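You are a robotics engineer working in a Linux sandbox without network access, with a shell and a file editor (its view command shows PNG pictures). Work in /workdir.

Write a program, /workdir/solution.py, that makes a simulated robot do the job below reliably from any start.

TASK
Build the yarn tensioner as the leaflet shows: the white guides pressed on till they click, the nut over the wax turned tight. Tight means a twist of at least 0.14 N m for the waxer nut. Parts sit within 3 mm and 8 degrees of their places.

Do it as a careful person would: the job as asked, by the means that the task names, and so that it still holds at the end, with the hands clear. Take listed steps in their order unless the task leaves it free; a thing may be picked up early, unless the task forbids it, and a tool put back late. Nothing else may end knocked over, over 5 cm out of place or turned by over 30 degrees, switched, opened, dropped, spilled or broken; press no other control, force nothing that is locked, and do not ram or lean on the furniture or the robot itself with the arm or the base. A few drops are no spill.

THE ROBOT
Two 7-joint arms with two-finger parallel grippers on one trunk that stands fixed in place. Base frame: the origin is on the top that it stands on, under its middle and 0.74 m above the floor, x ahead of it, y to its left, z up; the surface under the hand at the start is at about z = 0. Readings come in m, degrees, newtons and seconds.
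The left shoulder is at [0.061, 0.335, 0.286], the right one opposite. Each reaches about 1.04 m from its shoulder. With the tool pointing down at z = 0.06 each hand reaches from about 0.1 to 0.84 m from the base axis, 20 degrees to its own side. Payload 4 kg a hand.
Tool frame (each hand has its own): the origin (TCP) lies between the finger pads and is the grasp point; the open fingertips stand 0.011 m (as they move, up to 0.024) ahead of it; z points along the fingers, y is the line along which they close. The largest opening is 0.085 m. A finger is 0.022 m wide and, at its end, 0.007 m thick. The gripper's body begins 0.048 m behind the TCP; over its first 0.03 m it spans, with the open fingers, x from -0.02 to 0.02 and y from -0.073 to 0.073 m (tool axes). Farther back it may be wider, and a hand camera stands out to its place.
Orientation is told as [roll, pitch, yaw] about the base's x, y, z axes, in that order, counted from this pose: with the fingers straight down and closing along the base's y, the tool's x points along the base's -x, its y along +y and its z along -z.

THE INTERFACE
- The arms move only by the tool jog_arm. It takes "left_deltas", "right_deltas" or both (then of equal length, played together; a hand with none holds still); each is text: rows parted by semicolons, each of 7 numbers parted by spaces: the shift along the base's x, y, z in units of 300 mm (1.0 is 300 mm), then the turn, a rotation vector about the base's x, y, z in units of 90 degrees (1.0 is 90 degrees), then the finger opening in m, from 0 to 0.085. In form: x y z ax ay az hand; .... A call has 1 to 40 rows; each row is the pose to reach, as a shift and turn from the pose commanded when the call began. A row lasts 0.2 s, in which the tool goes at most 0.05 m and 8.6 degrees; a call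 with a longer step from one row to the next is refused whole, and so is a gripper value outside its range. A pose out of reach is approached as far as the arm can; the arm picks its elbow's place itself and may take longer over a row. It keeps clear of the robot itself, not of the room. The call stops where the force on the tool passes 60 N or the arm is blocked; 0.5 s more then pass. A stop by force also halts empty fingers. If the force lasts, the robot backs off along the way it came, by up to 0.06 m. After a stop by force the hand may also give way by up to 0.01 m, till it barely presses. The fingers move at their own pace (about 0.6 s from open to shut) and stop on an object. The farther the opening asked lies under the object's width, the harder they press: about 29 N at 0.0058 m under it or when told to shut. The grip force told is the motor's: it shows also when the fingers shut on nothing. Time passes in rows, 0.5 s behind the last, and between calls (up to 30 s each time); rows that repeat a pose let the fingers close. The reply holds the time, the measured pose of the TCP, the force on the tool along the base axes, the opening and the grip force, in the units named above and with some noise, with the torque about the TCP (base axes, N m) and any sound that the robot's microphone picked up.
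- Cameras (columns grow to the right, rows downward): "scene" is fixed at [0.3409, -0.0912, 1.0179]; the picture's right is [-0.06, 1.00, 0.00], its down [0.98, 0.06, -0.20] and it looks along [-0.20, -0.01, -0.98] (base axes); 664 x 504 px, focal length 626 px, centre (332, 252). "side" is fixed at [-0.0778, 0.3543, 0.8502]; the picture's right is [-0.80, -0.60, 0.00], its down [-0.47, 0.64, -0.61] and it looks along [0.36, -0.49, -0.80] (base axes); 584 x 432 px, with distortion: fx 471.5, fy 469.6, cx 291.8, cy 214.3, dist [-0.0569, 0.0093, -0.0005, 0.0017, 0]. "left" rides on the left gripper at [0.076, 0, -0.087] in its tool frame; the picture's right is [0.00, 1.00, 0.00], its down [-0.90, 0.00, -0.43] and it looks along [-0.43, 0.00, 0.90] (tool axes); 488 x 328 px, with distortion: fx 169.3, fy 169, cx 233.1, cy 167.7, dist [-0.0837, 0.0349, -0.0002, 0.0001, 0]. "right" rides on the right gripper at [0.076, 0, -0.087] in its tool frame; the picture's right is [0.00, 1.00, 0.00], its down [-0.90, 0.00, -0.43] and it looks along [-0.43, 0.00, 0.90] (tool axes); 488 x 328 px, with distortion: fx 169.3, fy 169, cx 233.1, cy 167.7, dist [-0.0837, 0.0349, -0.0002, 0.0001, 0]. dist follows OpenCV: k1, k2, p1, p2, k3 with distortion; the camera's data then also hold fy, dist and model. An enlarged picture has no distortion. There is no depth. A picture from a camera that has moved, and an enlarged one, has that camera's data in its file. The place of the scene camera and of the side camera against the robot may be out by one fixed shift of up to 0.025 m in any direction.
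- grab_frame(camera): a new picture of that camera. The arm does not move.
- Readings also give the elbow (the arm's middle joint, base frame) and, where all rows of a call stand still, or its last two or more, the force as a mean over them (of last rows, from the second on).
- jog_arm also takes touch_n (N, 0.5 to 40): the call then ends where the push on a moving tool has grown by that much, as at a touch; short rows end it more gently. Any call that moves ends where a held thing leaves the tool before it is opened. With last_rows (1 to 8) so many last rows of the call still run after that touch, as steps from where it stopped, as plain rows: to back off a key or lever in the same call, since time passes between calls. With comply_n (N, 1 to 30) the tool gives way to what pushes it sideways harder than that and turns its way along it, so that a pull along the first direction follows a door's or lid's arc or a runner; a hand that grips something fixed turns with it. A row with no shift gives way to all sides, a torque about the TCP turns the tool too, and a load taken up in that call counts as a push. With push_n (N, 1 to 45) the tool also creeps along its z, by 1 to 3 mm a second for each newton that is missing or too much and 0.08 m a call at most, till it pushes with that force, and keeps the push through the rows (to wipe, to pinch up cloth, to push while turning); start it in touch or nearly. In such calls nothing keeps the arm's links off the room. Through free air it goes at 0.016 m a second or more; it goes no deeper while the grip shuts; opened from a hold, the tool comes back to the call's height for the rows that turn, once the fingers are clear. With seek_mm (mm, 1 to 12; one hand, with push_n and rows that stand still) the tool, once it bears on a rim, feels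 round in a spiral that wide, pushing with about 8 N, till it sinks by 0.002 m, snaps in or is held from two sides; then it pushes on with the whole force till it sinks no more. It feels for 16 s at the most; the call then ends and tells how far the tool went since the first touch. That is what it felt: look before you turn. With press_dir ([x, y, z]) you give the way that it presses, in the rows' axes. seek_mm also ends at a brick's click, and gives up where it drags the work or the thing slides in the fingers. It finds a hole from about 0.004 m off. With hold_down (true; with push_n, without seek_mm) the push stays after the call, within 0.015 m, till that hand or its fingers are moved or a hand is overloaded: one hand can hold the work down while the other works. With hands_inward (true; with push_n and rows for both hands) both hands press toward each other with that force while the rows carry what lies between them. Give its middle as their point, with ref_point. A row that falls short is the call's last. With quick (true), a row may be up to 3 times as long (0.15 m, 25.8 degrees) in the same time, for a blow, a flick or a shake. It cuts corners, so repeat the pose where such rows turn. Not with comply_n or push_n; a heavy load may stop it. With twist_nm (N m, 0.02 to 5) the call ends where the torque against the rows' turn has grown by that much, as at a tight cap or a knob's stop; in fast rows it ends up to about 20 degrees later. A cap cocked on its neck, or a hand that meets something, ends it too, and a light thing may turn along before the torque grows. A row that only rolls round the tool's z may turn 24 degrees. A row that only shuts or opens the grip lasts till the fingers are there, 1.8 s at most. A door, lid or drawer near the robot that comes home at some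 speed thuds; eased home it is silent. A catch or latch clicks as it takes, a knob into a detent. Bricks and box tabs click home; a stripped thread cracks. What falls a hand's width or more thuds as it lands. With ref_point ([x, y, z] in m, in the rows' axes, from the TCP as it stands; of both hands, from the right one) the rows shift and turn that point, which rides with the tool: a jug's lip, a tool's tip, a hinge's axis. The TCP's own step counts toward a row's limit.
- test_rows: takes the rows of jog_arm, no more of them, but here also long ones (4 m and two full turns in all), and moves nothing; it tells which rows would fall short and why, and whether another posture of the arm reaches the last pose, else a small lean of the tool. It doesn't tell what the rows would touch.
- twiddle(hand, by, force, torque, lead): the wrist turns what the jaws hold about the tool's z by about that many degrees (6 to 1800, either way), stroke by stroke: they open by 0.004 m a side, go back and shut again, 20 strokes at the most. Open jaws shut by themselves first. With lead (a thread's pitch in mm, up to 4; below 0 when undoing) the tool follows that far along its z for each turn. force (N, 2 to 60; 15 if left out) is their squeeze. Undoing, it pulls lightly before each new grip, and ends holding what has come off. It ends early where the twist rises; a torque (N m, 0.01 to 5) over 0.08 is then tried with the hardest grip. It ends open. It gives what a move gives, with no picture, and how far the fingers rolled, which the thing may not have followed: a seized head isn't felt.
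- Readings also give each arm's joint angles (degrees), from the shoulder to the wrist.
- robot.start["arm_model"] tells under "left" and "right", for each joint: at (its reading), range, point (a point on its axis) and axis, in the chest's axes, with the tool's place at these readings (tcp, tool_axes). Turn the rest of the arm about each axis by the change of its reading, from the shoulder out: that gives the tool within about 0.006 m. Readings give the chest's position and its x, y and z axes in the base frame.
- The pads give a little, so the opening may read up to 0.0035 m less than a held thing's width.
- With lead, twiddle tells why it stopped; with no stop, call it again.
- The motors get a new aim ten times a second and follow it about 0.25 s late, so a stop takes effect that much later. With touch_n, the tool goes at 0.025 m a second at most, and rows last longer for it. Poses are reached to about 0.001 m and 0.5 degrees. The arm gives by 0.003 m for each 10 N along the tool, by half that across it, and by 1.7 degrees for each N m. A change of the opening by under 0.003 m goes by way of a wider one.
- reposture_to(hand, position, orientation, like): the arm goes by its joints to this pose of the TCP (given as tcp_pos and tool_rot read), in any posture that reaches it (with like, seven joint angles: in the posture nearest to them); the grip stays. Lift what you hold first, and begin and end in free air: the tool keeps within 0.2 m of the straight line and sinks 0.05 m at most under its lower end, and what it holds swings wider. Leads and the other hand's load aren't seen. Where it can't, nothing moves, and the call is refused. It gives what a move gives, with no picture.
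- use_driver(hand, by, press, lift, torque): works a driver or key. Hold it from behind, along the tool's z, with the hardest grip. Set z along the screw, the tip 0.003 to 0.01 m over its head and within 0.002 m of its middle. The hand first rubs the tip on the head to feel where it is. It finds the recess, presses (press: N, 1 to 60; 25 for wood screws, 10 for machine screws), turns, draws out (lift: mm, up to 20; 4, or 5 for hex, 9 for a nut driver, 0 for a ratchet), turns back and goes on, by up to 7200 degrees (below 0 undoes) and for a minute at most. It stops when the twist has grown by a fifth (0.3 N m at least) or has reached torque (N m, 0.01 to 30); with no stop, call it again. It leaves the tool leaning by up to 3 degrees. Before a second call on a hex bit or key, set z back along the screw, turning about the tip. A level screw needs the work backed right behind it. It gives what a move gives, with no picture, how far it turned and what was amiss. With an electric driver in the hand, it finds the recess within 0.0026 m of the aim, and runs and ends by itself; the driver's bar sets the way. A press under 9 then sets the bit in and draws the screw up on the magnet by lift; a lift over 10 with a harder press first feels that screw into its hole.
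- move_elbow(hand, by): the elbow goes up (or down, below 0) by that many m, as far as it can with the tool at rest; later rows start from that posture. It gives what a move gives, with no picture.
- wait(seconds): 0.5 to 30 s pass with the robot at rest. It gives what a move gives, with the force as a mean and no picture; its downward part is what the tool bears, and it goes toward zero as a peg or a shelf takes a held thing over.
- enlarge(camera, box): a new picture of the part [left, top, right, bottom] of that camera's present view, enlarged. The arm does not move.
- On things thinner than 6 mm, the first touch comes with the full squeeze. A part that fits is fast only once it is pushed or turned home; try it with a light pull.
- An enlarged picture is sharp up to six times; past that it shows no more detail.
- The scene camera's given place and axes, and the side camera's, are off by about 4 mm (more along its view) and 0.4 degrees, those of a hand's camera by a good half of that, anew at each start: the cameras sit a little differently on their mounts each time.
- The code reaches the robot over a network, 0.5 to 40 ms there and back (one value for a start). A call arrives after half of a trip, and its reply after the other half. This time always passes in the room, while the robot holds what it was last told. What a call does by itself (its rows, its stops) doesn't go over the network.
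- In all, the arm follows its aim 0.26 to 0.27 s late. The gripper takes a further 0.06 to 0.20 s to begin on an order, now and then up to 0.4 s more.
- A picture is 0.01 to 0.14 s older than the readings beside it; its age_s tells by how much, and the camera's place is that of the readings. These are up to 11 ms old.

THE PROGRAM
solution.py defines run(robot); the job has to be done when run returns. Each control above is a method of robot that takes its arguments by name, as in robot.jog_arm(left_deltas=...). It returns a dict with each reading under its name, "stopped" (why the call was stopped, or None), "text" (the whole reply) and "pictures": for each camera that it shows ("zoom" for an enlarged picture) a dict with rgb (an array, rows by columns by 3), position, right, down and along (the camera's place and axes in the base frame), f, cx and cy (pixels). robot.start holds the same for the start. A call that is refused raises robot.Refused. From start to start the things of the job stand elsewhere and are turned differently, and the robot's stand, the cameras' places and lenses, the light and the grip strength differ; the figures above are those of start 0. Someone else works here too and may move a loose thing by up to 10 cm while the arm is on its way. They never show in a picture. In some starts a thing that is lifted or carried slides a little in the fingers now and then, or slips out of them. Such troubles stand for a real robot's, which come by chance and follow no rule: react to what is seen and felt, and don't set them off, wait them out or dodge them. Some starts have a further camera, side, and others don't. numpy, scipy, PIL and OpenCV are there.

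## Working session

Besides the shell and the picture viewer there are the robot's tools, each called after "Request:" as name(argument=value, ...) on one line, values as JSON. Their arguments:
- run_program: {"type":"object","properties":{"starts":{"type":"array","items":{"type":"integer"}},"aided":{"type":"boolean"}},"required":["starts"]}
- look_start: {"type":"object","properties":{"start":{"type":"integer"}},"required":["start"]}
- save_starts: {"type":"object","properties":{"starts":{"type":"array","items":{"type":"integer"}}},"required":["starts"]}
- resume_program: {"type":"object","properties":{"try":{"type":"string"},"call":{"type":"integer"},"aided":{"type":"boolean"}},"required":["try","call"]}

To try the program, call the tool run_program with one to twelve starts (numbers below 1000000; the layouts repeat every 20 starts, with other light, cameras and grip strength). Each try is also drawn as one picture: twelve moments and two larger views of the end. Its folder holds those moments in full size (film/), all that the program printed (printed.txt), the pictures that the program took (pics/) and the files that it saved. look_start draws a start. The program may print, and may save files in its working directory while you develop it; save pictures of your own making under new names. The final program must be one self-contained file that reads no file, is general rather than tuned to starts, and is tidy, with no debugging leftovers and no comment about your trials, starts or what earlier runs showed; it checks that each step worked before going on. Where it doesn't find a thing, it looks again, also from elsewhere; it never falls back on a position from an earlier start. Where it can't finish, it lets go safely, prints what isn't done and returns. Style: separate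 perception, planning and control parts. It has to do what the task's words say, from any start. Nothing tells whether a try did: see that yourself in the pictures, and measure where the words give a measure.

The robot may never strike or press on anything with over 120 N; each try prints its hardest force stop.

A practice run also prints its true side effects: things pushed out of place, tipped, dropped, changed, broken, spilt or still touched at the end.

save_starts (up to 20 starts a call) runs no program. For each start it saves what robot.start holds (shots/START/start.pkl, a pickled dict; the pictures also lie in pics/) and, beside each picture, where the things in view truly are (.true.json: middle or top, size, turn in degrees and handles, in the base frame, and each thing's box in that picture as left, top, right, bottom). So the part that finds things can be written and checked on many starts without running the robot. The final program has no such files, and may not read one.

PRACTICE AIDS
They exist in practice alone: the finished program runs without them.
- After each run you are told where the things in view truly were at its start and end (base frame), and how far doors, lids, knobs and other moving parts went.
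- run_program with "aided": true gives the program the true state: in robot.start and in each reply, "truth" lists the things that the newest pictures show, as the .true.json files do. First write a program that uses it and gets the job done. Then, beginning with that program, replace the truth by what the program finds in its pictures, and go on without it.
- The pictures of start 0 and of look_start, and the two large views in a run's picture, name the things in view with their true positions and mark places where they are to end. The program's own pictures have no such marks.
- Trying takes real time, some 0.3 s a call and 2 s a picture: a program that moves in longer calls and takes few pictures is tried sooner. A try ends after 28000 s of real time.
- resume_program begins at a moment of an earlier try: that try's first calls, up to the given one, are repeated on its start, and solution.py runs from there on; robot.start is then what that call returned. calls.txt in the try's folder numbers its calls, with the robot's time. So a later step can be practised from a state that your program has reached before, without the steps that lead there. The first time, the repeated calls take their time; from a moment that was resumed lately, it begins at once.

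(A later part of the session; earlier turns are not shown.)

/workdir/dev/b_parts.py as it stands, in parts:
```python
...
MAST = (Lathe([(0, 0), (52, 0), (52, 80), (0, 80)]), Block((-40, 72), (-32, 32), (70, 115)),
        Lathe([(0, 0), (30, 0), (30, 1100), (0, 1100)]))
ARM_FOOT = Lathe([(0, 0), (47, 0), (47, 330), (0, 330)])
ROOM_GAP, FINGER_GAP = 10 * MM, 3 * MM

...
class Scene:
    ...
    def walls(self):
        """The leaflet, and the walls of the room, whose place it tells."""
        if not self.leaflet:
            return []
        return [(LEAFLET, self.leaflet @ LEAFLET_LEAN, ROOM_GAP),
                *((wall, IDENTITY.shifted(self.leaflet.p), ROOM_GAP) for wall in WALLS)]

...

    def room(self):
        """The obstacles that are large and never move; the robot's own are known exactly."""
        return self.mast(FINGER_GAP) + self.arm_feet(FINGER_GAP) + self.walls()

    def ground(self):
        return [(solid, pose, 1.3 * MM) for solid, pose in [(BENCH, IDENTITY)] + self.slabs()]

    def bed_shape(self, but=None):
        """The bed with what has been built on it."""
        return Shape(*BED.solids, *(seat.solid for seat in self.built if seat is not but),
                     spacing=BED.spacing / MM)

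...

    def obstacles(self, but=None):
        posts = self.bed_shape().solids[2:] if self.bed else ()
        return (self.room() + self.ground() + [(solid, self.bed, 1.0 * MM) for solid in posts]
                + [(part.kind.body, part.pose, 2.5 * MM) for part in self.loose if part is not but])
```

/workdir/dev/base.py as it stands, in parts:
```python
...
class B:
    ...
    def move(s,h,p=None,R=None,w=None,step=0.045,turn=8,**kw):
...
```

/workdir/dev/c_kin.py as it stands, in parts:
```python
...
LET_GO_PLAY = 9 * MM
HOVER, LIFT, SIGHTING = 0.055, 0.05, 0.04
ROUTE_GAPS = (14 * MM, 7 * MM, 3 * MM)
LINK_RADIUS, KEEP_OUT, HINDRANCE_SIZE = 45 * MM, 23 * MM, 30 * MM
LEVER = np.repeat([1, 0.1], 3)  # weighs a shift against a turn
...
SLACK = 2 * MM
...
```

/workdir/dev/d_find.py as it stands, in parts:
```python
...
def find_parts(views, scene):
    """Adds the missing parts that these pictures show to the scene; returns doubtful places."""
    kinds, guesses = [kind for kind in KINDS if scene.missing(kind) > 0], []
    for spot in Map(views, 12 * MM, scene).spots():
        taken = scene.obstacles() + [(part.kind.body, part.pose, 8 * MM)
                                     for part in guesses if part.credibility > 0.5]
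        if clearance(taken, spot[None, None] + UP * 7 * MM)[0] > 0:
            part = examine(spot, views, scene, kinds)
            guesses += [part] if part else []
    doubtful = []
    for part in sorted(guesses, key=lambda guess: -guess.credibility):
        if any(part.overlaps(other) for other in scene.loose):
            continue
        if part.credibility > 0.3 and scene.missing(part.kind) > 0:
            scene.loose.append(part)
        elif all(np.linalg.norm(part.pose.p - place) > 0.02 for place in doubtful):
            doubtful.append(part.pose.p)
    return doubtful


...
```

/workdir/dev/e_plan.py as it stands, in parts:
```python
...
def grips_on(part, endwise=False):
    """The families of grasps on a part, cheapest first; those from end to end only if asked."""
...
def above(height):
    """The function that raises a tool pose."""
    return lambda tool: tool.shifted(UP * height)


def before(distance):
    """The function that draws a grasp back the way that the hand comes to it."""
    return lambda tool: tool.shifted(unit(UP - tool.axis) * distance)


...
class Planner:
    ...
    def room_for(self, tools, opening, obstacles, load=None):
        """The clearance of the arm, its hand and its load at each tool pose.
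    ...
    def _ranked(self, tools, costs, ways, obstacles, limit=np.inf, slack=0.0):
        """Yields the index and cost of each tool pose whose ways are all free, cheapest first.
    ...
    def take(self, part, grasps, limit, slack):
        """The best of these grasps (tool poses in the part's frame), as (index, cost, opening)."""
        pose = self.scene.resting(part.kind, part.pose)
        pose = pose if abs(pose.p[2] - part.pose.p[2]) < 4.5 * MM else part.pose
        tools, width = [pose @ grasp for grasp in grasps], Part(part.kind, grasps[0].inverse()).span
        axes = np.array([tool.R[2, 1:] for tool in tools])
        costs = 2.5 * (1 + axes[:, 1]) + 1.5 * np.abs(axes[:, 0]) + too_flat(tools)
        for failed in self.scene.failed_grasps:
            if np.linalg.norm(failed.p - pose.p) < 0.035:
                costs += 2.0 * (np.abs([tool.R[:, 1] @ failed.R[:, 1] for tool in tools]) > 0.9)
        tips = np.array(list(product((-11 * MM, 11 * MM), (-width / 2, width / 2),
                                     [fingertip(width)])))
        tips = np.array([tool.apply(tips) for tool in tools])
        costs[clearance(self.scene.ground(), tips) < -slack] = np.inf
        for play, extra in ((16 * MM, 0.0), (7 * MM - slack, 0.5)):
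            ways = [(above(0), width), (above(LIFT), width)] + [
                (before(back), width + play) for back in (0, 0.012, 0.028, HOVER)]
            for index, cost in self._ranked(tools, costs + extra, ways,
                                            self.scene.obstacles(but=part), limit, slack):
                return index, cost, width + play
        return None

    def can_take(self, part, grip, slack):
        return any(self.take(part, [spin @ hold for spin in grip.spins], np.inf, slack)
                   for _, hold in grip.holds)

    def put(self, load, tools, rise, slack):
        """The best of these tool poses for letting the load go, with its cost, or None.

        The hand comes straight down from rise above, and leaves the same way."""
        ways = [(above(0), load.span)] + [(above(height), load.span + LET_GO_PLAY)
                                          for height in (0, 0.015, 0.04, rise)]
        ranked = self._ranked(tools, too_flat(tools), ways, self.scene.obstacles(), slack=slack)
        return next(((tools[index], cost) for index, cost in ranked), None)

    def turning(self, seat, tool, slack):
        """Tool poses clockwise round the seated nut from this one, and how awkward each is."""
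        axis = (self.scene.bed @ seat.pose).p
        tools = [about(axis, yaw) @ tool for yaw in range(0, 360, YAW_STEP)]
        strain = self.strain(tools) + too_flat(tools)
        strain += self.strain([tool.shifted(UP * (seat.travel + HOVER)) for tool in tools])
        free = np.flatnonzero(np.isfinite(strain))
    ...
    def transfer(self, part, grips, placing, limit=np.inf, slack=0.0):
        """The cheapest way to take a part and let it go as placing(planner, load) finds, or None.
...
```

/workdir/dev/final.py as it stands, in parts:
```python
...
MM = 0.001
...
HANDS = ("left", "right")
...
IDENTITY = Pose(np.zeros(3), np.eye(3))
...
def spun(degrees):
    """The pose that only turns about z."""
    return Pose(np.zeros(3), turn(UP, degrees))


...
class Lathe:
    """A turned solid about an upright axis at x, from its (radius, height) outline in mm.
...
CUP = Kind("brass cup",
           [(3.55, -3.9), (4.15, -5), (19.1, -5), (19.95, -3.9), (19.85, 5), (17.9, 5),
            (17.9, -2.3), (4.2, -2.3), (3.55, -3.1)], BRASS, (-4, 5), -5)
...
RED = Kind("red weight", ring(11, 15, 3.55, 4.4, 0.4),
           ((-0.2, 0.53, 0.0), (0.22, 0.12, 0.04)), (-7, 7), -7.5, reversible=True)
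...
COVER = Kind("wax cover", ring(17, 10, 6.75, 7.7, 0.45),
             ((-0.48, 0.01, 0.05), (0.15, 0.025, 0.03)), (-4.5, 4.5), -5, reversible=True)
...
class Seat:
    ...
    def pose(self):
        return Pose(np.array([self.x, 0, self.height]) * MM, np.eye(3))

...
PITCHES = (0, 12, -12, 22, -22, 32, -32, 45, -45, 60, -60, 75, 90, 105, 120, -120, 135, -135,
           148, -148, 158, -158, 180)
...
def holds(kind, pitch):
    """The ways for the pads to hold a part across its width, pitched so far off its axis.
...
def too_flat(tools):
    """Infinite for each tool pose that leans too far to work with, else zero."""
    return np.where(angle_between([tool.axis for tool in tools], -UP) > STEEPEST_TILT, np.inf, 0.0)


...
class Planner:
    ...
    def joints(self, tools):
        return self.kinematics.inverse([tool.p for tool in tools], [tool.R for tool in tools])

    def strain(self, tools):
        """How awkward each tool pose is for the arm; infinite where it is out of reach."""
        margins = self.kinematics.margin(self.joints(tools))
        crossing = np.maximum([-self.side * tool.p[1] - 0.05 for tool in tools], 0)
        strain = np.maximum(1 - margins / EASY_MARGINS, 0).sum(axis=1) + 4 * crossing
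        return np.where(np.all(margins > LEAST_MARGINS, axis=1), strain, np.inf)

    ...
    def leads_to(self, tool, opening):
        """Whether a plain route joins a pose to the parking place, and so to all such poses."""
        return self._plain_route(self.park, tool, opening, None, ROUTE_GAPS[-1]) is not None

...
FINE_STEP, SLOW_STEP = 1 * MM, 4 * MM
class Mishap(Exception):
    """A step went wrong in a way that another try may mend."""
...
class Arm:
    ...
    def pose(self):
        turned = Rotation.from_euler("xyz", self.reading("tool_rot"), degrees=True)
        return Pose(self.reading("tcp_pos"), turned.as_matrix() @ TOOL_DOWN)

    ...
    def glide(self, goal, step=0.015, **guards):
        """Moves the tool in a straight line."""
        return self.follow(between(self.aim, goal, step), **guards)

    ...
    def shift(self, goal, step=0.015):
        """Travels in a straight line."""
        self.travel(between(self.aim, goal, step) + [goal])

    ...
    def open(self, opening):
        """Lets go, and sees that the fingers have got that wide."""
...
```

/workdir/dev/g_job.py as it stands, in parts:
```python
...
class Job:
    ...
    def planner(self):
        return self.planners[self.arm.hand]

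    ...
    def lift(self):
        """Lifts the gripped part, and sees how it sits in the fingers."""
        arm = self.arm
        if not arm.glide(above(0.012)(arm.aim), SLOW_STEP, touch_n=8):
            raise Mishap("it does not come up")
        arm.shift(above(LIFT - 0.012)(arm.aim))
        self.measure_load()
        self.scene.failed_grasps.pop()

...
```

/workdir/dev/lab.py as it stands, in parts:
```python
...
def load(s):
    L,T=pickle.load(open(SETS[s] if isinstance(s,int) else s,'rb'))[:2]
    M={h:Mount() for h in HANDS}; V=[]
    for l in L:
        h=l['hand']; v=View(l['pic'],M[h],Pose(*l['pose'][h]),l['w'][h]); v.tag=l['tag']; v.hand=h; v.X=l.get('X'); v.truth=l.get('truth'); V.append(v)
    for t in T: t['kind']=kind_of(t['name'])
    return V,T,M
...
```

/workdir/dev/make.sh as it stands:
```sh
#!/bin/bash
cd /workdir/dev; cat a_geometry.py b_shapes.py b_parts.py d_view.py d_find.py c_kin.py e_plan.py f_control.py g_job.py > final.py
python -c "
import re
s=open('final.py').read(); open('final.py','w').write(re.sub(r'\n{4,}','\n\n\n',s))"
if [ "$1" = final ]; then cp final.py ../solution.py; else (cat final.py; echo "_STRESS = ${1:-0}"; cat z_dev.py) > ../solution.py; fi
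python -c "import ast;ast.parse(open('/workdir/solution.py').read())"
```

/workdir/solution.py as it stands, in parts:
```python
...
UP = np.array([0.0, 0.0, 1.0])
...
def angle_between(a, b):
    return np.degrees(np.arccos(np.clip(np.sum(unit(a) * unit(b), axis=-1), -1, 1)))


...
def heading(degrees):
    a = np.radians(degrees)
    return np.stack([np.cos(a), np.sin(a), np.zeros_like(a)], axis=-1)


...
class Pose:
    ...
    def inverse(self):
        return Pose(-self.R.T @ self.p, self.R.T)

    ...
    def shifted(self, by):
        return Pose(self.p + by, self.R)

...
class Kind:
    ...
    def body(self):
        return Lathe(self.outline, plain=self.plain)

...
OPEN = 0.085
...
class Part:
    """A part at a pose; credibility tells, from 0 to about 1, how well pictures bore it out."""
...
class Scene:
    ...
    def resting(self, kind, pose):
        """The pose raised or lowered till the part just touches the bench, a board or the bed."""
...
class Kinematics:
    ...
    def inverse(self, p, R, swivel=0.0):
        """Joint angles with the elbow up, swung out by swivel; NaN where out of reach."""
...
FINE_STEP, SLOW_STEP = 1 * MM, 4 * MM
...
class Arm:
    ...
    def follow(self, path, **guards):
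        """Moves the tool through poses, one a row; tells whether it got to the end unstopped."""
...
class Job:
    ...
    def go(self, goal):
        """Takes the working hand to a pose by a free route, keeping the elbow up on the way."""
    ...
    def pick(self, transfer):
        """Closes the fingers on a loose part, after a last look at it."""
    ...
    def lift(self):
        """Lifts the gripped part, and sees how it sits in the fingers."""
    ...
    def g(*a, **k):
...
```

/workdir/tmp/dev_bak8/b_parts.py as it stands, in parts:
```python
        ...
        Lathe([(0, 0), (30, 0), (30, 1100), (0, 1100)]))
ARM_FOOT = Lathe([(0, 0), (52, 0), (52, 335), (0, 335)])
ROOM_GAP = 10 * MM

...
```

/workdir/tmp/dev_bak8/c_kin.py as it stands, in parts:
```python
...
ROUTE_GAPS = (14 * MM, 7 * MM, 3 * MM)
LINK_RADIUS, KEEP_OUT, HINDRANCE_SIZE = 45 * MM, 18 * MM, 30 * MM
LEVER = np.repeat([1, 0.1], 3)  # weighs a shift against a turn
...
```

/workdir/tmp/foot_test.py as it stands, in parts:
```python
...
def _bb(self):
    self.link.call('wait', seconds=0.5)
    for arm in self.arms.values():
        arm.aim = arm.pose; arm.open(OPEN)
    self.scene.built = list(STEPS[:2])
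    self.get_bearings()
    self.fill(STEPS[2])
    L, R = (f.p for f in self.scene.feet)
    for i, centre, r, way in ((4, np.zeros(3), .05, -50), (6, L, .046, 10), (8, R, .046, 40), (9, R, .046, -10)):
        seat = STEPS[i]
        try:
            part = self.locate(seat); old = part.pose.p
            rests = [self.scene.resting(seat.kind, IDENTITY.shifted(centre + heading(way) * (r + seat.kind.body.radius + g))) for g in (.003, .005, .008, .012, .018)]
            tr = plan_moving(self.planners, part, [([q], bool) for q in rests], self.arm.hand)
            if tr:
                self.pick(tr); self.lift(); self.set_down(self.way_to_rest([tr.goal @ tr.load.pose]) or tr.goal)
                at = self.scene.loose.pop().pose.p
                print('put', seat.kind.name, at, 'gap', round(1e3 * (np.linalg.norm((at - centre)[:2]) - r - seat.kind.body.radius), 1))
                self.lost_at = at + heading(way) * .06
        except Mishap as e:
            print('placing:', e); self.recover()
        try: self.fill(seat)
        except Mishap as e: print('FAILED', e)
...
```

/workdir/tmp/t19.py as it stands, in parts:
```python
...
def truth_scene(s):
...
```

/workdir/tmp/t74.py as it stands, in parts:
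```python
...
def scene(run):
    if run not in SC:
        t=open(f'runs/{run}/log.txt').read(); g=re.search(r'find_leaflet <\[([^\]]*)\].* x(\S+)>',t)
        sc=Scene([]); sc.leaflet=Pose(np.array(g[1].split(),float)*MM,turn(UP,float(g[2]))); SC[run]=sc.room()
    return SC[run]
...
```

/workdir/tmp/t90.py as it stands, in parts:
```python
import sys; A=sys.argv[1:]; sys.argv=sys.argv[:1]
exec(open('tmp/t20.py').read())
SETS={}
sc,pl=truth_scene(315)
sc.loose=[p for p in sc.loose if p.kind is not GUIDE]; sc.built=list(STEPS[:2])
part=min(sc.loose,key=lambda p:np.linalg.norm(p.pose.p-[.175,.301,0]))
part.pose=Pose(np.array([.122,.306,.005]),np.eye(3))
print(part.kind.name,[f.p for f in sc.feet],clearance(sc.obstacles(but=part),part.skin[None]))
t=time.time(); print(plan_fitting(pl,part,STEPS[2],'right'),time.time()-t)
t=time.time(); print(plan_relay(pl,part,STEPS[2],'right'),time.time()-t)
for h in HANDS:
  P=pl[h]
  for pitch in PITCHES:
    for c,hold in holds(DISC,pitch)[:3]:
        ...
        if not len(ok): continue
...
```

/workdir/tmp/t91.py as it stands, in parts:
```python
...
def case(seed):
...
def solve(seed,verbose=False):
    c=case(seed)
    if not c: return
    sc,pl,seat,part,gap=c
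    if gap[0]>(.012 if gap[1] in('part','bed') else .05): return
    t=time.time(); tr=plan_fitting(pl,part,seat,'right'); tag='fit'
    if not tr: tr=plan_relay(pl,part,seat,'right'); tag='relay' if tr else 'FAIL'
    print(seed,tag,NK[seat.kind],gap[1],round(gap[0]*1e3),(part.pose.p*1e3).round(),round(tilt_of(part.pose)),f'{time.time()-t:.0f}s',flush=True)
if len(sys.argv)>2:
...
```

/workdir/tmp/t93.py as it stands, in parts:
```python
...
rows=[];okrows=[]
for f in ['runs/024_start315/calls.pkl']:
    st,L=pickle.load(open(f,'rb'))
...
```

```bash
cd /workdir && cp tmp/dev_bak8/{b_parts,c_kin,e_plan}.py dev/ && python - <<'E'
import sys; sys.path.insert(0,'dev'); from ed import F
f=F('b_parts.py')
f.sub('''ARM_FOOT = Lathe([(0, 0), (52, 0), (52, 335), (0, 335)])
ROOM_GAP = 10 * MM''','''ARM_FOOT = Lathe([(0, 0), (47, 0), (47, 330), (0, 330)])
ROOM_GAP, BARE_GAP = 10 * MM, 3 * MM''')
f.sub('''    def room(self):
        """The obstacles that are large and never move."""
        return ([(solid, IDENTITY, ROOM_GAP) for solid in MAST]
                + [(ARM_FOOT, at, ROOM_GAP) for at in self.feet] + self.walls())
''','''    def room(self, own_gap=ROOM_GAP):
        """The obstacles that are large and never move; own_gap is kept to the robot itself."""
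        return ([(solid, IDENTITY, own_gap) for solid in MAST]
                + [(ARM_FOOT, at, 1.5 * own_gap) for at in self.feet] + self.walls())
''')
f.sub('''    def obstacles(self, but=None):
        posts = self.bed_shape().solids[2:] if self.bed else ()
        return (self.room() + self.ground() + [(solid, self.bed, 1.0 * MM) for solid in posts]
''','''    def obstacles(self, but=None, own_gap=ROOM_GAP):
        posts = self.bed_shape().solids[2:] if self.bed else ()
        return (self.room(own_gap) + self.ground() + [(solid, self.bed, 1 * MM) for solid in posts]
''')
F('c_kin.py').sub('LINK_RADIUS, KEEP_OUT, HINDRANCE_SIZE = 45 * MM, 18 * MM, 30 * MM','LINK_RADIUS, KEEP_OUT, HINDRANCE_SIZE = 45 * MM, 23 * MM, 30 * MM')
F('d_find.py').sub('''        taken = scene.obstacles() + [(part.kind.body, part.pose, 8 * MM)
                                     for part in guesses if part.credibility > 0.5]
''','''        taken = scene.obstacles(own_gap=BARE_GAP) + [
            (part.kind.body, part.pose, 8 * MM) for part in guesses if part.credibility > 0.5]
''')
f=F('e_plan.py')
f.sub('''                return index, cost, width + play
        return None
''','''                return index, cost, width + play
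        return self._take_from_robot(part, tools, costs + 1, width, limit) if slack else None

    def _take_from_robot(self, part, tools, costs, width, limit):
        """As take(), for a part that lies against the robot, which keeps its fingers off itself.

        They come wide open, get near to it only as they close, and leave the way they came."""
        for opening in (width + 24 * MM, width + 40 * MM):
            ways = [(before(LIFT), width)] + [(before(back), opening) for back in APPROACH]
            for index, cost in self._ranked(tools, costs, ways, self.scene.obstacles(but=part),
                                            limit, SLACK):
                if self.room_for([tools[index]], width,
                                 self.scene.obstacles(part, BARE_GAP))[0] > -SLACK:
                    return index, cost, opening
        return None

    def way_up(self, tool, opening):
        """How a grasp is lifted: by above(), or by before() where only that gains room."""
        straight, slanted = self.room_for([way(LIFT)(tool) for way in (above, before)], opening,
                                          self.scene.room())
        return before if straight < min(slanted, -SLACK) else above
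''')
f.sub('''                (before(back), width + play) for back in (0, 0.012, 0.028, HOVER)]''','''                (before(back), width + play) for back in APPROACH]''')
F('c_kin.py').sub('''HOVER, LIFT, SIGHTING = 0.055, 0.05, 0.04
''','''HOVER, LIFT, SIGHTING = 0.055, 0.05, 0.04
APPROACH = (0.0, 0.012, 0.028, HOVER)
''')
F('g_job.py').sub('''        if not arm.glide(above(0.012)(arm.aim), SLOW_STEP, touch_n=8):
            raise Mishap("it does not come up")
        arm.shift(above(LIFT - 0.012)(arm.aim))
''','''        raised = self.planner.way_up(arm.aim, arm.width)
        if not arm.glide(raised(0.012)(arm.aim), SLOW_STEP, touch_n=8):
            raise Mishap("it does not come up")
        arm.shift(raised(LIFT - 0.012)(arm.aim))
''')
E
dev/make.sh; python tmp/lint.py
sed -i "s/f'{time.time()-t:.0f}s',flush=True)/f'{time.time()-t:.0f}s',tr and (tr.hand,round(tr.opening*1e3),round(angle_between((part.pose@tr.grasp).axis,-UP))),flush=True)/" tmp/t91.py
export OMP_NUM_THREADS=1 OPENBLAS_NUM_THREADS=1; (timeout 400 python tmp/t91.py - 133 251 331 358 520 & timeout 400 python tmp/t91.py - 811 929 931 610 590; wait)
```

```text
undefined {}
unused []
long []
133 relay cup mast 17 [61. 56.  5.] 0 8s ('right', 64, 22)
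811 relay guide foot 4 [ 104. -370.   18.] 0 42s ('right', 58, 45)
251 FAIL guide foot 2 [  99. -371.   18.] 0 39s None
929 relay disc foot 2 [115. 292.   5.] 0 5s ('left', 64, 45)
931 relay cover foot 0 [ 123. -340.    5.] 0 9s ('left', 74, 60)
331 relay guide foot 9 [ 112. -292.   18.] 0 41s ('right', 58, 45)
610 FAIL cup foot 6 [ 36. 262.   5.] 0 42s None
358 relay wax mast 5 [70. -4.  9.] 0 28s ('right', 62, 45)
520 relay disc foot 0 [115. 293.   5.] 0 5s ('right', 64, 60)
590 FAIL cup foot 0 [  3. 297.   5.] 0 57s None
```

```bash
cd /workdir && cat > tmp/t94.py <<'E'
import sys; A=sys.argv[1:]; sys.argv=sys.argv[:1]
exec(open('tmp/t91.py').read())
def why(P,tool,opening,obs):
    nb=P.neighbour; P.neighbour=[]; base=P.room_for([tool],opening,[])[0]; g=[(P.room_for([tool],opening,[o])[0],i) for i,o in enumerate(obs+nb)]; P.neighbour=nb
    d,i=min(g); return f'{d*1e3:.0f}'+('K' if d>=base else f'#{i}')
for seed in map(int,A):
  sc,pl,seat,part,gap=case(seed); k=part.kind; print(seed,k.name,part.pose.p)
  for h in HANDS:
    P=pl[h]; res=[]
    for pitch in PITCHES[:12]:
      for c,hold in holds(k,pitch):
        tools=[part.pose@spun(s)@hold for s in range(0,360,15)]
        st=P.strain(tools)+too_flat(tools)+P.strain([before(HOVER)(t) for t in tools]); tools=[t for t,s in zip(tools,st) if np.isfinite(s)]
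        if not tools: continue
        ob=sc.obstacles(but=part); W=[(before(LIFT),k.width,ob),(above(0),k.width+.04,ob),(before(HOVER),k.width+.04,ob),(above(0),k.width,sc.obstacles(part,BARE_GAP))]
        r=np.min([P.room_for([w(t) for t in tools],o,b) for w,o,b in W],axis=0); i=np.argmax(r)
        res.append((r[i],pitch,hold,tools[i],W))
    for r,pitch,hold,t,W in sorted(res,key=lambda x:-x[0])[:4]:
        print(' ',h,pitch,(hold.p*1e3).round(),[why(P,w(t),o,b) for w,o,b in W],P.leads_to(before(HOVER)(t),k.width+.04))
E
timeout 500 python tmp/t94.py 251 610 590
```

```text
251 porcelain guide [ 0.1  -0.37  0.02]
  left -45 [19.  0.  8.] ['-8#4', '-31#4', '-11#4', '-25K'] True
  left -45 [19.  0.  9.] ['-8#4', '-31#4', '-11#4', '-25K'] True
  left -45 [19.  0. 10.] ['-8#4', '-31#4', '-11#4', '-25K'] True
  left -45 [19.  0. 11.] ['-8#4', '-31#4', '-11#4', '-25K'] True
  right -45 [19.  0.  8.] ['8#4', '-2#4', '17#4', '-0#4'] True
  right -45 [19.  0.  9.] ['8#4', '-2#4', '17#4', '-0#4'] True
  right -45 [19.  0. 10.] ['8#4', '-2#4', '17#4', '-0#4'] True
  right -45 [19.  0. 11.] ['8#4', '-2#4', '17#4', '-0#4'] True
610 brass cup [0.04 0.26 0.  ]
  left -45 [11.  0. 20.] ['12#3', '2#3', '23#3', '0#9'] False
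  left -45 [ 8.  0. 20.] ['10#3', '-0#3', '20#3', '0#9'] False
  left -45 [ 8.  0. 21.] ['10#3', '-0#3', '20#3', '1#9'] False
  left -45 [ 8.  0. 22.] ['10#3', '-0#3', '20#3', '1#3'] False
  right 60 [-14.   0.  19.] ['20#3', '6#3', '30K', '2#9'] False
  right 60 [-14.   0.  18.] ['20#3', '6#3', '30K', '1#9'] False
  right 60 [-12.   0.  18.] ['18#3', '3#3', '30K', '1#9'] False
  right 60 [-14.   0.  17.] ['20#3', '5#9', '30K', '0#9'] False
590 brass cup [0.  0.3 0. ]
  left -45 [ 8.  0. 22.] ['9#3', '5#9', '24#3', '1K'] False
  left -45 [ 8.  0. 21.] ['9#3', '4#9', '24#3', '1#9'] False
  left -45 [11.  0. 20.] ['12#3', '3#9', '27#3', '0#9'] False
  left -45 [ 8.  0. 20.] ['9#3', '3#9', '24#3', '0#9'] False
  right 60 [-14.   0.  19.] ['17#3', '6#3', '30K', '2#9'] False
  right -45 [ 8.  0. 22.] ['9#3', '5#9', '19#2', '1K'] False
  right -45 [ 8.  0. 21.] ['9#3', '4#9', '19#2', '1#9'] False
  right 60 [-14.   0.  18.] ['17#3', '6#3', '30K', '1#9'] False
```

```bash
cd /workdir && python - <<'E'
import sys; sys.path.insert(0,'dev'); from ed import F
F('e_plan.py').sub('for opening in (width + 24 * MM, width + 40 * MM):','for opening in (width + 24 * MM, OPEN):')
s=open('tmp/foot_test.py').read()
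a=s.index("            rests = ["); b=s.index("                at = self.scene.loose.pop()")
s=s[:a]+'''            far, near = (self.scene.resting(seat.kind, IDENTITY.shifted(centre + heading(way) * (r + seat.kind.body.radius + g))) for g in (.025, .003))
            tr = None
            for h in HANDS:
                def placing(planner, load):
                    tools = [above(SLACK)(far @ spun(s) @ load.pose.inverse()) for s in range(0, 360, 5)]
                    return planner.put(load, [t for t in tools if angle_between(t.axis * [1, 1, 0], -heading(way)) < 6], HOVER, 0)
                tr = tr or self.planners[h].transfer(part, [g for g in grips_on(part) if 44 < angle_between(g.holds[0][1].axis, -UP) < 61], placing)
            if tr:
                self.pick(tr); self.lift(); arm = self.arm; goal = tr.goal.shifted(near.p - far.p)
                self.go(above(HOVER)(tr.goal)); arm.shift(above(.008)(tr.goal)); arm.glide(above(-.009)(tr.goal), FINE_STEP, touch_n=2.5)
                arm.glide(above(.002)(arm.aim)); goal = arm.aim.shifted(near.p - far.p)
                with suppress(Astray): arm.glide(goal, 2 * FINE_STEP, touch_n=3)
                self.scene.loose.append(Part(arm.load.kind, arm.pose @ arm.load.pose)); load = arm.load
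                arm.open(OPEN); back = arm.aim.shifted(heading(way) * (seat.kind.body.radius + .012))
                with suppress(Astray): arm.glide(back, SLOW_STEP)
                arm.opening = seat.kind.body.radius * .8; arm.follow([arm.aim] * 2)
                with suppress(Astray): arm.glide(goal.shifted(heading(way) * (seat.kind.body.radius + .002)), 2 * FINE_STEP, touch_n=3)
                with suppress(Astray): arm.glide(back, SLOW_STEP)
                arm.shift(above(.08)(arm.aim)); arm.hindrances.clear()
'''+s[b:]
open('tmp/foot_test.py','w').write(s)
E
export OMP_NUM_THREADS=1 OPENBLAS_NUM_THREADS=1; timeout 400 python tmp/t91.py - 251 & timeout 100 python tmp/t90.py | grep -c Transfer; wait; dev/make.sh && cat tmp/foot_test.py >> solution.py
```

```text
1
251 relay guide foot 2 [  99. -371.   18.] 0 45s ('right', 85, 45)
```

Request:
resume_program(try="021_start315", call=157)

```text
start 315: the program ran to its end; ended at 1506 s after 589 calls; force stops 0; side effects: none; picture: runs/025_start315/film.png
truly, at the start (base frame, m): tensioner bed middle [0.209, 0.069, 0.032], turned 174.0 degrees; steel tension disc middle [0.175, 0.301, 0.005], turned 141.0 degrees; brass tension cup middle [0.306, 0.271, 0.005], turned 83.0 degrees; red tension weight middle [0.467, 0.082, 0.008], turned -6.0 degrees; steel tension disc middle [0.466, 0.442, 0.013], turned 173.0 degrees; brass tension cup middle [0.34, 0.167, 0.005], turned 127.0 degrees; blue tension weight middle [0.274, 0.158, 0.012], turned 30.0 degrees; wax roll middle [0.433, -0.144, 0.018], turned -120.0 degrees; wax cover middle [0.419, -0.252, 0.005], turned -58.0 degrees; porcelain yarn guide middle [0.307, -0.254, 0.018], turned 92.0 degrees; porcelain yarn guide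 middle [0.566, -0.088, 0.018], turned 164.0 degrees; waxer nut middle [0.459, -0.001, 0.011], turned -64.0 degrees; tensioner leaflet middle [0.628, 0.168, 0.133], turned -91.0 degrees; waxer parts board middle [0.365, -0.1, 0.005], turned -90.0 degrees; disc board middle [0.344, 0.48, 0.005], turned -104.0 degrees
truly, at the end (base frame, m): tensioner bed middle [0.209, 0.069, 0.032], turned 174.0 degrees; steel tension disc middle [0.271, 0.062, 0.025], turned 76.0 degrees; brass tension cup middle [0.271, 0.063, 0.035], turned -27.0 degrees; red tension weight middle [0.115, 0.341, 0.008], turned -93.0 degrees; steel tension disc middle [0.466, 0.442, 0.013], turned 173.0 degrees; brass tension cup middle [0.044, -0.053, 0.005], turned 150.0 degrees; blue tension weight middle [0.274, 0.158, 0.012], turned 30.0 degrees; wax roll middle [0.142, 0.075, 0.036], turned -95.0 degrees; wax cover middle [0.121, -0.34, 0.005], turned -43.0 degrees; porcelain yarn guide middle [0.087, 0.081, 0.038], turned 101.0 degrees; porcelain yarn guide middle [0.329, 0.057, 0.038], turned 129.0 degrees; waxer nut middle [0.459, -0.001, 0.011], turned -64.0 degrees
ost: no hand can take it where it lies.
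Trouble with the red weight on the outer post: no hand can take it where it lies.
Trouble with the red weight on the outer post: no hand can take it where it lies.
Trouble with the red weight on the outer post: no hand can take it where it lies.
Trouble with the red weight on the outer post: no hand can take it where it lies.
Trouble with the red weight on the outer post: no hand can take it where it lies.
Trouble with the red weight on the outer post: no hand can take it where it lies.
Trouble with the red weight on the outer post: no hand can take it where it lies.
Trouble with the red weight on the outer post: no hand can take it where it lies.
Trouble with the red weight on the outer post: no hand can take it where it lies.
Trouble with the red weight on the outer post: no hand can take it where it lies.
Trouble with the red weight on the outer post: no hand can take it where it lies.
FAILED the red weight on the outer post did not go on in 12 tries
put wax roll [ 0.11 -0.29  0.01] gap 2.7
Trouble with the wax roll on the square post: the right arm did not get where it was sent.
put wax cover [ 0.13 -0.34  0.01] gap 4.2
Trouble with the wax cover on the square post: no hand can take it where it lies.
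Trouble with the wax cover on the square post: no hand can take it where it lies.
Trouble with the wax cover on the square post: no hand can take it where it lies.
Trouble with the wax cover on the square post: no hand can take it where it lies.
Trouble with the wax cover on the square post: no hand can take it where it lies.
Trouble with the wax cover on the square post: no hand can take it where it lies.
Trouble with the wax cover on the square post: no hand can take it where it lies.
Trouble with the wax cover on the square post: no hand can take it where it lies.
Trouble with the wax cover on the square post: no hand can take it where it lies.
Trouble with the wax cover on the square post: no hand can take it where it lies.
Trouble with the wax cover on the square post: no hand can take it where it lies.
Trouble with the wax cover on the square post: no hand can take it where it lies.
FAILED the wax cover on the square post did not go on in 12 tries
Not done: the steel disc on the middle post.
Not done: the brass cup on the middle post.
Not done: the red weight on the outer post.
Not done: the blue weight on the middle post.
Not done: the wax cover on the square post.
Not done: the waxer nut on the waxer's stud.
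```

```bash
cd /workdir; sort runs/025_start315/printed.txt | uniq -c | cut -c1-150; grep "fill\|= look_closely\|plan_relay T\|plan_fitting T\|meet\|! " runs/025_start315/log.txt | grep -v "! relay" | cut -c1-215 | awk '!(/look_closely/ && seen[$5 $6]++>4)'; python tmp/t93.py >/dev/null; sed 's/024_start315/025_start315/' tmp/t93.py > tmp/t95.py; python tmp/t95.py | awk '{printf "%s | ", $0} NR%4==0{print ""}'
```

```text
      1 FAILED the red weight on the outer post did not go on in 12 tries
      1 FAILED the wax cover on the square post did not go on in 12 tries
      1 Not done: the blue weight on the middle post.
      1 Not done: the brass cup on the middle post.
      1 Not done: the red weight on the outer post.
      1 Not done: the steel disc on the middle post.
      1 Not done: the wax cover on the square post.
      1 Not done: the waxer nut on the waxer's stud.
     12 Trouble with the red weight on the outer post: no hand can take it where it lies.
     12 Trouble with the wax cover on the square post: no hand can take it where it lies.
      1 Trouble with the wax roll on the square post: the right arm did not get where it was sent.
      1 put brass cup [ 0.05 -0.06  0.01] gap 4.4
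      1 put red weight [0.12 0.34 0.01] gap 2.8
      1 put wax cover [ 0.13 -0.34  0.01] gap 4.2
      1 put wax roll [ 0.11 -0.29  0.01] gap 2.7
 344.9 #75   > fill  the steel disc on the outer post
 395.4 #87    = look_closely steel disc<[121.4 307.2   2.8] z[-0. -0.  1.] x-0.0>c0.65 
 395.4 #87     = plan_fitting T(right p0 g<[ 0.   0.  18.9] z[ 0.  0. -1.] x0.0> o56 goal<[272.2  62.6  42.6] z[ 0. -0. -1.] x-5.5> c2.9) 
 395.4 #87     = plan_relay T(left p45 g<[ 7.8 -2.1 20.1] z[-0.68  0.18 -0.71] x-15.0> o85 goal<[207. 196.  27.] z[-0.61  0.35 -0.71] x-30.0> c7.4) (4s)
 437.4 #109   = look_closely steel disc<[201.5 199.3   3.7] z[-0.  0.  1.] x0.0>c0.65 
 437.4 #109   = plan_fitting T(right p0 g<[ 0.   0.  18.9] z[ 0.  0. -1.] x120.0> o56 goal<[272.2  62.6  42.6] z[ 0. -0. -1.] x-5.5> c2.9) 
 484.7 #139  = look_closely brass cup<[340.2 167.    2.5] z[0. 0. 1.] x-0.0>c0.72 
 534.2 #163  > fill  the brass cup on the outer post
 555.2 #174   = look_closely brass cup<[307.9 270.8   2.5] z[ 0.01 -0.01  1.  ] x-0.3>c0.71 
 555.2 #174   = plan_fitting T(left p0 g<[ 0.   0.  18.9] z[ 0.  0. -1.] x-30.0> o56 goal<[270.6  62.7  52.4] z[ 0. -0. -1.] x-140.4> c2.6) 
 596.6 #204  = look_closely red weight<[468.9  81.4   5.3] z[-0.  0.  1.] x0.0>c0.70 
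 637.4 #225  > fill  the red weight on the outer post
 655.6 #236   = look_closely red weight<[115.7 340.7   6. ] z[-0. -0.  1.] x-0.0>c0.65 
 676.8 #242   = look_closely red weight<[115.7 340.7   6.1] z[0. 0. 1.] x0.0>c0.63 
 697.9 #248   = look_closely red weight<[115.4 340.5   6. ] z[-0. -0.  1.] x-0.0>c0.63 
 717.9 #254   = look_closely red weight<[115.7 340.4   5.9] z[ 0. -0.  1.] x-0.0>c0.67 
 741.1 #260   = look_closely red weight<[115.5 340.7   6. ] z[-0. -0.  1.] x-0.0>c0.64 
 764.5 #266   = look_closely red weight<[116.1 340.7   6.3] z[ 0. -0.  1.] x-0.0>c0.63 
 786.5 #272   = look_closely red weight<[115.4 340.7   5.9] z[-0. -0.  1.] x-0.0>c0.65 
 809.1 #278   = look_closely red weight<[115.9 340.7   6.2] z[ 0. -0.  1.] x-0.0>c0.64 
 832.0 #284   = look_closely red weight<[116.  340.7   6.3] z[-0. -0.  1.] x-0.0>c0.63 
 854.0 #290   = look_closely red weight<[115.7 340.5   6.1] z[ 0. -0.  1.] x-0.0>c0.66 
 876.5 #296   = look_closely red weight<[115.9 340.7   6.2] z[-0. -0.  1.] x-0.0>c0.62 
 898.5 #302   = look_closely red weight<[115.9 340.6   6.1] z[ 0. -0.  1.] x-0.0>c0.66 
 916.3 #304   ! fill the red weight on the outer post did not go on in 12 tries
 929.4 #312  = look_closely wax roll<[ 435.3 -144.2   18.4] z[-0. -0.  1.] x-30.0>c0.58 
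 987.1 #339  > fill  the wax roll on the square post
1089.0 #390   = look_closely wax roll<[ 105.4 -289.6   11.4] z[-0. -0.  1.] x-8.6>c0.42 
1089.0 #390    = plan_fitting T(left p0 g<[ 0.   0.  15.1] z[ 0.  0. -1.] x-150.0> o54 goal<[144.   74.9  49.7] z[ 0. -0. -1.] x24.5> c1.5) 
1089.0 #390    = plan_fitting T(left p0 g<[ 0.   0.  15.1] z[ 0.  0. -1.] x-150.0> o54 goal<[144.   74.9  49.7] z[ 0. -0. -1.] x24.5> c1.8) 
1089.0 #390    = plan_relay T(right p45 g<[ 8.6  8.6 17.7] z[-0.5  -0.5  -0.71] x45.0> o85 goal<[ 200.  -112.8   28.5] z[-0.   -0.71 -0.71] x90.0> c6.0) (27s)
1140.7 #401        . jog_arm {} [ 118.6 -277.7   39.3] F [-1.0, 0.8, 0.2] M [0.01, 0.02, -0.01] R [0.0, -44.7, -143.7]  w 0.0381 22.9   arm can: row 1 (row 1: the arm would meet the robot's body; short by 0.01 m and
1141.4 #401     ! lift the right arm did not get where it was sent
1141.4 #402       . jog_arm {'touch_n': 1.8} [ 118.5 -277.8   39.3] F [-0.8, 0.2, 0.7] M [-0.04, -0.01, 0.0] R [0.0, -44.7, -143.7]  w 0.0381 23.9   arm can: row 8 (row 8: the arm would meet the robot's body; short 
1143.6 #402    ! is_held_down the right arm did not get where it was sent
1144.5 #404       . jog_arm {} [ 117.8 -277.8  100.1] F [0.6, -0.1, -0.8] M [0.02, 0.01, 0.01] R [0.0, -44.6, -143.7]  w 0.047 0.1   arm can: row 5 (row 5: the arm would meet the robot's body; short by 0.005 m and 0
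1183.7 #426   = look_closely wax roll<[ 110.8 -284.4   11.6] z[ 0.01 -0.07  1.  ] x80.6>c0.62 
1183.7 #426    = plan_fitting T(left p0 g<[ 0.   0.  15.1] z[ 0.  0. -1.] x-150.0> o54 goal<[144.   74.9  49.7] z[ 0. -0. -1.] x24.5> c1.5) 
1183.7 #426    = plan_relay T(left p32 g<[ 10.8 -10.8  18.2] z[-0.37  0.37 -0.85] x-45.0> o54 goal<[215.3 -50.   29. ] z[-0.53  0.   -0.85] x-0.0> c8.0) (10s)
1235.6 #446   = look_closely wax roll<[215.4 -44.7   7.5] z[-0. -0.  1.] x62.9>c0.71 
1235.6 #446   = plan_fitting T(left p0 g<[ 0.  0. 15.] z[ 0.  0. -1.] x135.0> o54 goal<[144.   74.9  49.7] z[ 0. -0. -1.] x-50.5> c1.5) 
1291.7 #480  = look_closely wax cover<[ 419.  -252.1    3.1] z[-0.  0.  1.] x0.0>c0.68 
1335.2 #507  > fill  the wax cover on the square post
1351.5 #520   = look_closely wax cover<[ 120.5 -340.3    3.3] z[-0. -0.  1.] x-0.0>c0.64 
1364.2 #526   = look_closely wax cover<[ 120.6 -340.4    3.2] z[-0. -0.  1.] x-0.0>c0.66 
1376.4 #532   = look_closely wax cover<[ 120.3 -340.4    3.3] z[-0. -0.  1.] x-0.0>c0.64 
1389.4 #538   = look_closely wax cover<[ 120.4 -340.3    3.4] z[-0. -0.  1.] x-0.0>c0.67 
1503.2 #588   ! fill the wax cover on the square post did not go on in 12 tries
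89 l     93.2 75.1 45 4 0.0852 | 91 l     93.4 75.2 45 4 0.0852 | 92 l     84.4 52.5 45 6 0.0852 | 93 l     74.1 23.3 45 6 0.0852 | 
94 l     74.4 23.8 45 6 0.0396 | 95 l     79.0 35.1 45 6 0.0396 | 96 l     93.8 69.9 45 5 0.0396 | 214 l     96.3 84.3 45 6 0.0215 | 
215 l     95.8 36.4 45 4 0.0215 | 216 l     94.1 24.7 45 4 0.0215 | 217 l     94.5 26.8 45 5 0.0215 | 218 l     72.8 26.9 45 5 0.0215 | 
219 l     72.6 26.9 45 5 0.0851 | 220 l     96.0 27.3 45 4 0.0851 | 221 l     95.1 26.8 45 4 0.0098 | 222 l     89.5 26.5 45 4 0.0037 | 
223 l     95.9 26.8 45 4 0.0097 | 224 l     97.1 106.2 45 4 0.0097 | 225 l     97.1 106.0 45 4 0.0852 | 332 l     80.6 26.4 45 4 0.0377 | 
333 l     80.7 26.2 45 4 0.0851 | 393 r     93.9 80.4 45 4 0.085 | 395 r     94.2 80.5 45 4 0.085 | 396 r     83.8 53.4 45 4 0.085 | 
397 r     72.5 25.7 45 5 0.085 | 398 r     72.5 25.7 45 5 0.0381 | 399 r     77.2 36.6 45 5 0.0381 | 400 r HIT 78.7 39.3 45 5 0.0381 | 
401 r HIT 78.5 39.3 45 5 0.0381 | 402 r     78.5 39.3 45 5 0.047 | 403 r HIT 78.0 100.1 45 6 0.047 | 404 r     78.0 100.0 45 6 0.0852 | 
427 l     96.7 83.9 30 9 0.0852 | 429 l     96.8 83.9 31 9 0.0545 | 430 l     89.8 56.1 31 9 0.0545 | 431 l     82.9 26.1 30 10 0.0545 | 
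432 l     83.0 27.5 31 10 0.0384 | 433 l     83.3 39.6 30 10 0.0384 | 434 l     83.8 77.1 30 10 0.0382 | 495 r     95.9 80.8 45 5 0.0339 | 
496 r     96.8 81.8 45 5 0.0339 | 497 r     97.6 36.4 45 4 0.0339 | 498 r     97.0 24.4 45 5 0.0339 | 499 r     96.9 26.6 45 5 0.0339 | 
500 r     75.2 26.4 45 5 0.0339 | 501 r     75.2 26.4 45 4 0.0852 | 504 r     93.9 27.4 45 5 0.0129 | 
```

```bash
cd /workdir && cat > tmp/t96.py <<'E'
import sys; A=sys.argv[1:]; sys.argv=sys.argv[:1]
exec(open('tmp/t91.py').read())
def why(P,tool,opening,obs):
    nb=P.neighbour; P.neighbour=[]; base=P.room_for([tool],opening,[])[0]; g=[(P.room_for([tool],opening,[o])[0],i) for i,o in enumerate(obs+nb)]; P.neighbour=nb
    d,i=min(g); return f'{d*1e3:.1f}'+('K' if d>=base else f'#{i}')
sc,pl=truth_scene(315); sc.loose=[]
for k,p in ((RED,[.1157,.3407,.0075]),(COVER,[.1205,-.3403,.005]),(CUP,[.044,-.053,.005])):
  part=Part(k,IDENTITY.shifted(p)); print(k.name)
  for h in HANDS:
    P=pl[h]; res=[]
    for pitch in PITCHES[:12]:
      for c,hold in holds(k,pitch):
        tools=[part.pose@spun(s)@hold for s in range(0,360,15)]
        st=P.strain(tools)+too_flat(tools)+P.strain([before(HOVER)(t) for t in tools]); tools=[t for t,s in zip(tools,st) if np.isfinite(s)]
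        if not tools: continue
        ob=sc.obstacles(but=part); W=[(before(LIFT),k.width,ob),(above(0),OPEN,ob),(before(HOVER),OPEN,ob),(above(0),k.width,sc.obstacles(part,BARE_GAP))]
        r=np.min([P.room_for([w(t) for t in tools],o,b) for w,o,b in W],axis=0); i=np.argmax(r)
        res.append((r[i],pitch,hold,tools[i],W))
    seen=set()
    for r,pitch,hold,t,W in sorted(res,key=lambda x:-x[0]):
        if pitch in seen or len(seen)>2: continue
        seen.add(pitch)
        print(' ',h,pitch,(hold.p*1e3).round(),[why(P,w(t),o,b) for w,o,b in W],P.leads_to(before(HOVER)(t),OPEN),P.joints([t]).round())
st,L=pickle.load(open('runs/025_start315/calls.pkl','rb'))
for i in range(397,405):
    r=L[i][2]; print(i,L[i][1],r['right_joint angles'],r['right_elbow'])
print(L[400][2]['text'][:900])
E
timeout 500 python tmp/t96.py | cut -c1-420
```

```text
red weight
  left -45 [15.  0. 19.] ['4.8#3', '4.1#9', '24.4#3', '-3.7#3'] True [[-14.  50.  -0. 136.  -1.  39.   0.]]
  left -60 [17.  0. 20.] ['8.6#11', '-27.8#9', '11.9#11', '-27.8#9'] True [[-14.  60.  -0. 124.  -1.  56.   0.]]
  right 60 [-19.   0.  15.] ['7.3#3', '-4.0#3', '22.5#3', '-7.0#3'] True [[ 61.  82.   0.  40. -57.  85. 124.]]
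  right -45 [15.  0. 19.] ['-0.8#3', '-8.2#3', '12.0#3', '-9.3#3'] True [[ 65.  73.  -0.  48. -46.  75. -61.]]
  right -32 [13.  0. 20.] ['-1.8#3', '-0.0#3', '13.4#3', '-13.0K'] True [[ 71.  77.  -0.  30. -30.  85. -65.]]
wax cover
  left 60 [-14.   0.  17.] ['7.8#4', '-4.3#4', '22.3#4', '-6.7#4'] True [[ 61.  82.   0.  40. -57.  85. 124.]]
  left -45 [ 9.  0. 20.] ['-2.4#4', '-10.2#4', '10.0#4', '-11.0#4'] True [[ 65.  73.  -0.  48. -46.  75. -61.]]
  left -32 [ 7.  0. 22.] ['-2.0#4', '-0.7#4', '12.6#4', '-13.2K'] True [[ 71.  77.  -0.  31. -30.  85. -65.]]
  right -45 [ 9.  0. 20.] ['1.2#7', '-1.7#7', '0.7#7', '-4.3K'] True [[-14.  50.   0. 136.  -1.  39.   0.]]
  right -60 [14.  0. 19.] ['-14.5#7', '-31.3#9', '-15.2#7', '-31.3#9'] True [[-14.  61.  -0. 124.  -1.  56.   0.]]
brass cup
  left -45 [11.  0. 20.] ['4.4#1', '3.1#9', '10.1K', '0.2#9'] True [[ 80.  63.   0.  74. -14.  86. -14.]]
  left -32 [ 7.  0. 21.] ['-0.1#1', '1.7#1', '3.3#1', '-1.1#0'] True [[ 83.  54.  -0.  88. -13.  69. -15.]]
  left -22 [ 2.  0. 21.] ['-7.4#1', '-8.6#1', '-2.0#1', '-2.8#0'] True [[ 85.  47.   0.  98. -11.  55. -17.]]
  right -45 [11.  0. 20.] ['-11.2#1', '-10.4#0', '-11.2#1', '-9.9#0'] True [[ 47.  50.   0. 134. -65.  43.   5.]]
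  right -32 [ 7.  0. 21.] ['-18.2#1', '-16.8#1', '-17.8#1', '-11.7#0'] True [[ 57.  41.   0. 139. -72.  32.  -0.]]
  right -22 [ 0.  0. 23.] ['-27.2#1', '-25.8#1', '-26.0#1', '-18.4#1'] True [[ 69.  35.  -0. 141. -74.  23. -10.]]
397 {'right_deltas': '-0.00366 -0.00269 -0.01102 -0.00001 0.00001 -0.00003 0.08500;-0.00732 -0.00539 -0.02203 -0.00003 0.00003 -0.00006 0.08500;-0.01097 -0.00808 -0.03305 -0.00004 0.00004 -0.00008 0.08500;-0.01463 -0.01077 -0.04407 -0.00006 0.00005 -0.00011 0.08500;-0.01829 -0.01347 -0.05508 -0.00007 0.00007 -0.00014 0.08500;-0.02195 -0.01616 -0.06610 -0.00009 0.00008 -0.00017 0.08500;-0.02560 -0.01885 -0.07712 -0.00
398 {'right_deltas': '0.00000 0.00000 0.00000 0.00000 0.00000 0.00000 0.03000'} [36.5, 49.6, -1.2, 136.0, 0.0, 39.1, -1.3] [0.3242, -0.1457, 0.5577]
399 {'right_deltas': '0.00409 0.00302 0.01233 0.00000 0.00000 0.00000 0.03000;0.00818 0.00604 0.02465 0.00000 0.00000 0.00000 0.03000;0.01227 0.00906 0.03698 0.00000 0.00000 0.00000 0.03000', 'touch_n': 8} [36.5, 47.5, -1.3, 135.4, 0.0, 41.8, -1.4] [0.3117, -0.1501, 0.5723]
400 {'right_deltas': '0.01295 0.00956 0.03903 0.00000 0.00000 0.00000 0.03000;0.02590 0.01913 0.07807 0.00000 0.00000 0.00000 0.03000;0.03885 0.02869 0.11710 0.00000 0.00000 0.00000 0.03000;0.03885 0.02869 0.11710 0.00000 0.00000 0.00000 0.03000;0.03885 0.02869 0.11710 0.00000 0.00000 0.00000 0.03000'} [36.5, 46.9, -1.4, 135.1, -0.1, 42.7, -1.4] [0.3118, -0.1521, 0.5708]
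401 {'right_deltas': '0.00000 0.00000 0.00167 0.00000 0.00000 0.00000 0.03000;0.00000 0.00000 0.00333 0.00000 0.00000 0.00000 0.03000;0.00000 0.00000 0.00500 0.00000 0.00000 0.00000 0.03000;0.00000 0.00000 0.00667 0.00000 0.00000 0.00000 0.03000;0.00000 0.00000 0.00833 0.00000 0.00000 0.00000 0.03000;0.00000 0.00000 0.01000 0.00000 0.00000 0.00000 0.03000;0.00000 0.00000 0.01167 0.00000 0.00000 0.00000 0.03000;0.0000
402 {'right_deltas': '0.00000 0.00000 0.00000 0.00000 0.00000 0.00000 0.04710'} [36.5, 46.9, -1.4, 135.1, -0.1, 42.6, -1.4] [0.3127, -0.1518, 0.5714]
403 {'right_deltas': '0.00000 0.00000 0.04319 0.00000 0.00000 0.00000 0.04710;0.00000 0.00000 0.08638 0.00000 0.00000 0.00000 0.04710;0.00000 0.00000 0.12957 0.00000 0.00000 0.00000 0.04710;0.00000 0.00000 0.17276 0.00000 0.00000 0.00000 0.04710;0.00000 0.00000 0.21595 0.00000 0.00000 0.00000 0.04710;0.00000 0.00000 0.25914 0.00000 0.00000 0.00000 0.04710;0.00000 0.00000 0.30233 0.00000 0.00000 0.00000 0.04710;0.0000
404 {'right_deltas': '0.00000 0.00000 0.00000 0.00000 0.00000 0.00000 0.08500'} [36.1, 35.2, -2.0, 135.1, -0.2, 54.4, -1.7] [0.2598, -0.1884, 0.6293]
time_s: 1141.4
left_tcp_pos: [0.1108, 0.5233, 0.4413]
left_tool_rot: [0.0, -0.2, -104.9]
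left_ft_force: [-0.7, 0.1, -0.1]
left_moment: [-0.02, -0.04, -0.06]
left_gripper_width: 0.0852
left_grip_force: 0.1
left_joint angles: [-36.4, -17.9, 23.8, 94.8, 7.2, 101.8, -14.4]
left_elbow: [-0.0434, 0.2618, 0.688]
right_tcp_pos: [0.1186, -0.2777, 0.0393]
right_tool_rot: [0.0, -44.7, -143.7]
right_ft_force: [-1.0, 0.8, 0.2]
right_moment: [0.01, 0.02, -0.01]
right_gripper_width: 0.0381
right_grip_force: 22.9
right_joint angles: [36.5, 46.9, -1.4, 135.1, -0.1, 42.7, -1.4]
right_elbow: [0.3118, -0.1521, 0.5708]
right hand out of reach, approached as far as the arm can: row 1 (row 1: the arm would meet the robot's body; short by 0.01 m and 0.0 degrees)
right joints allow a turn about the tool's z of: [0.0, -20.0]
chest position: [-0.0001, -0.0001, 0.2857]
chest axes: [[1.0, 0.0, 0.0], [0.0, 1.0, 0.0],
```

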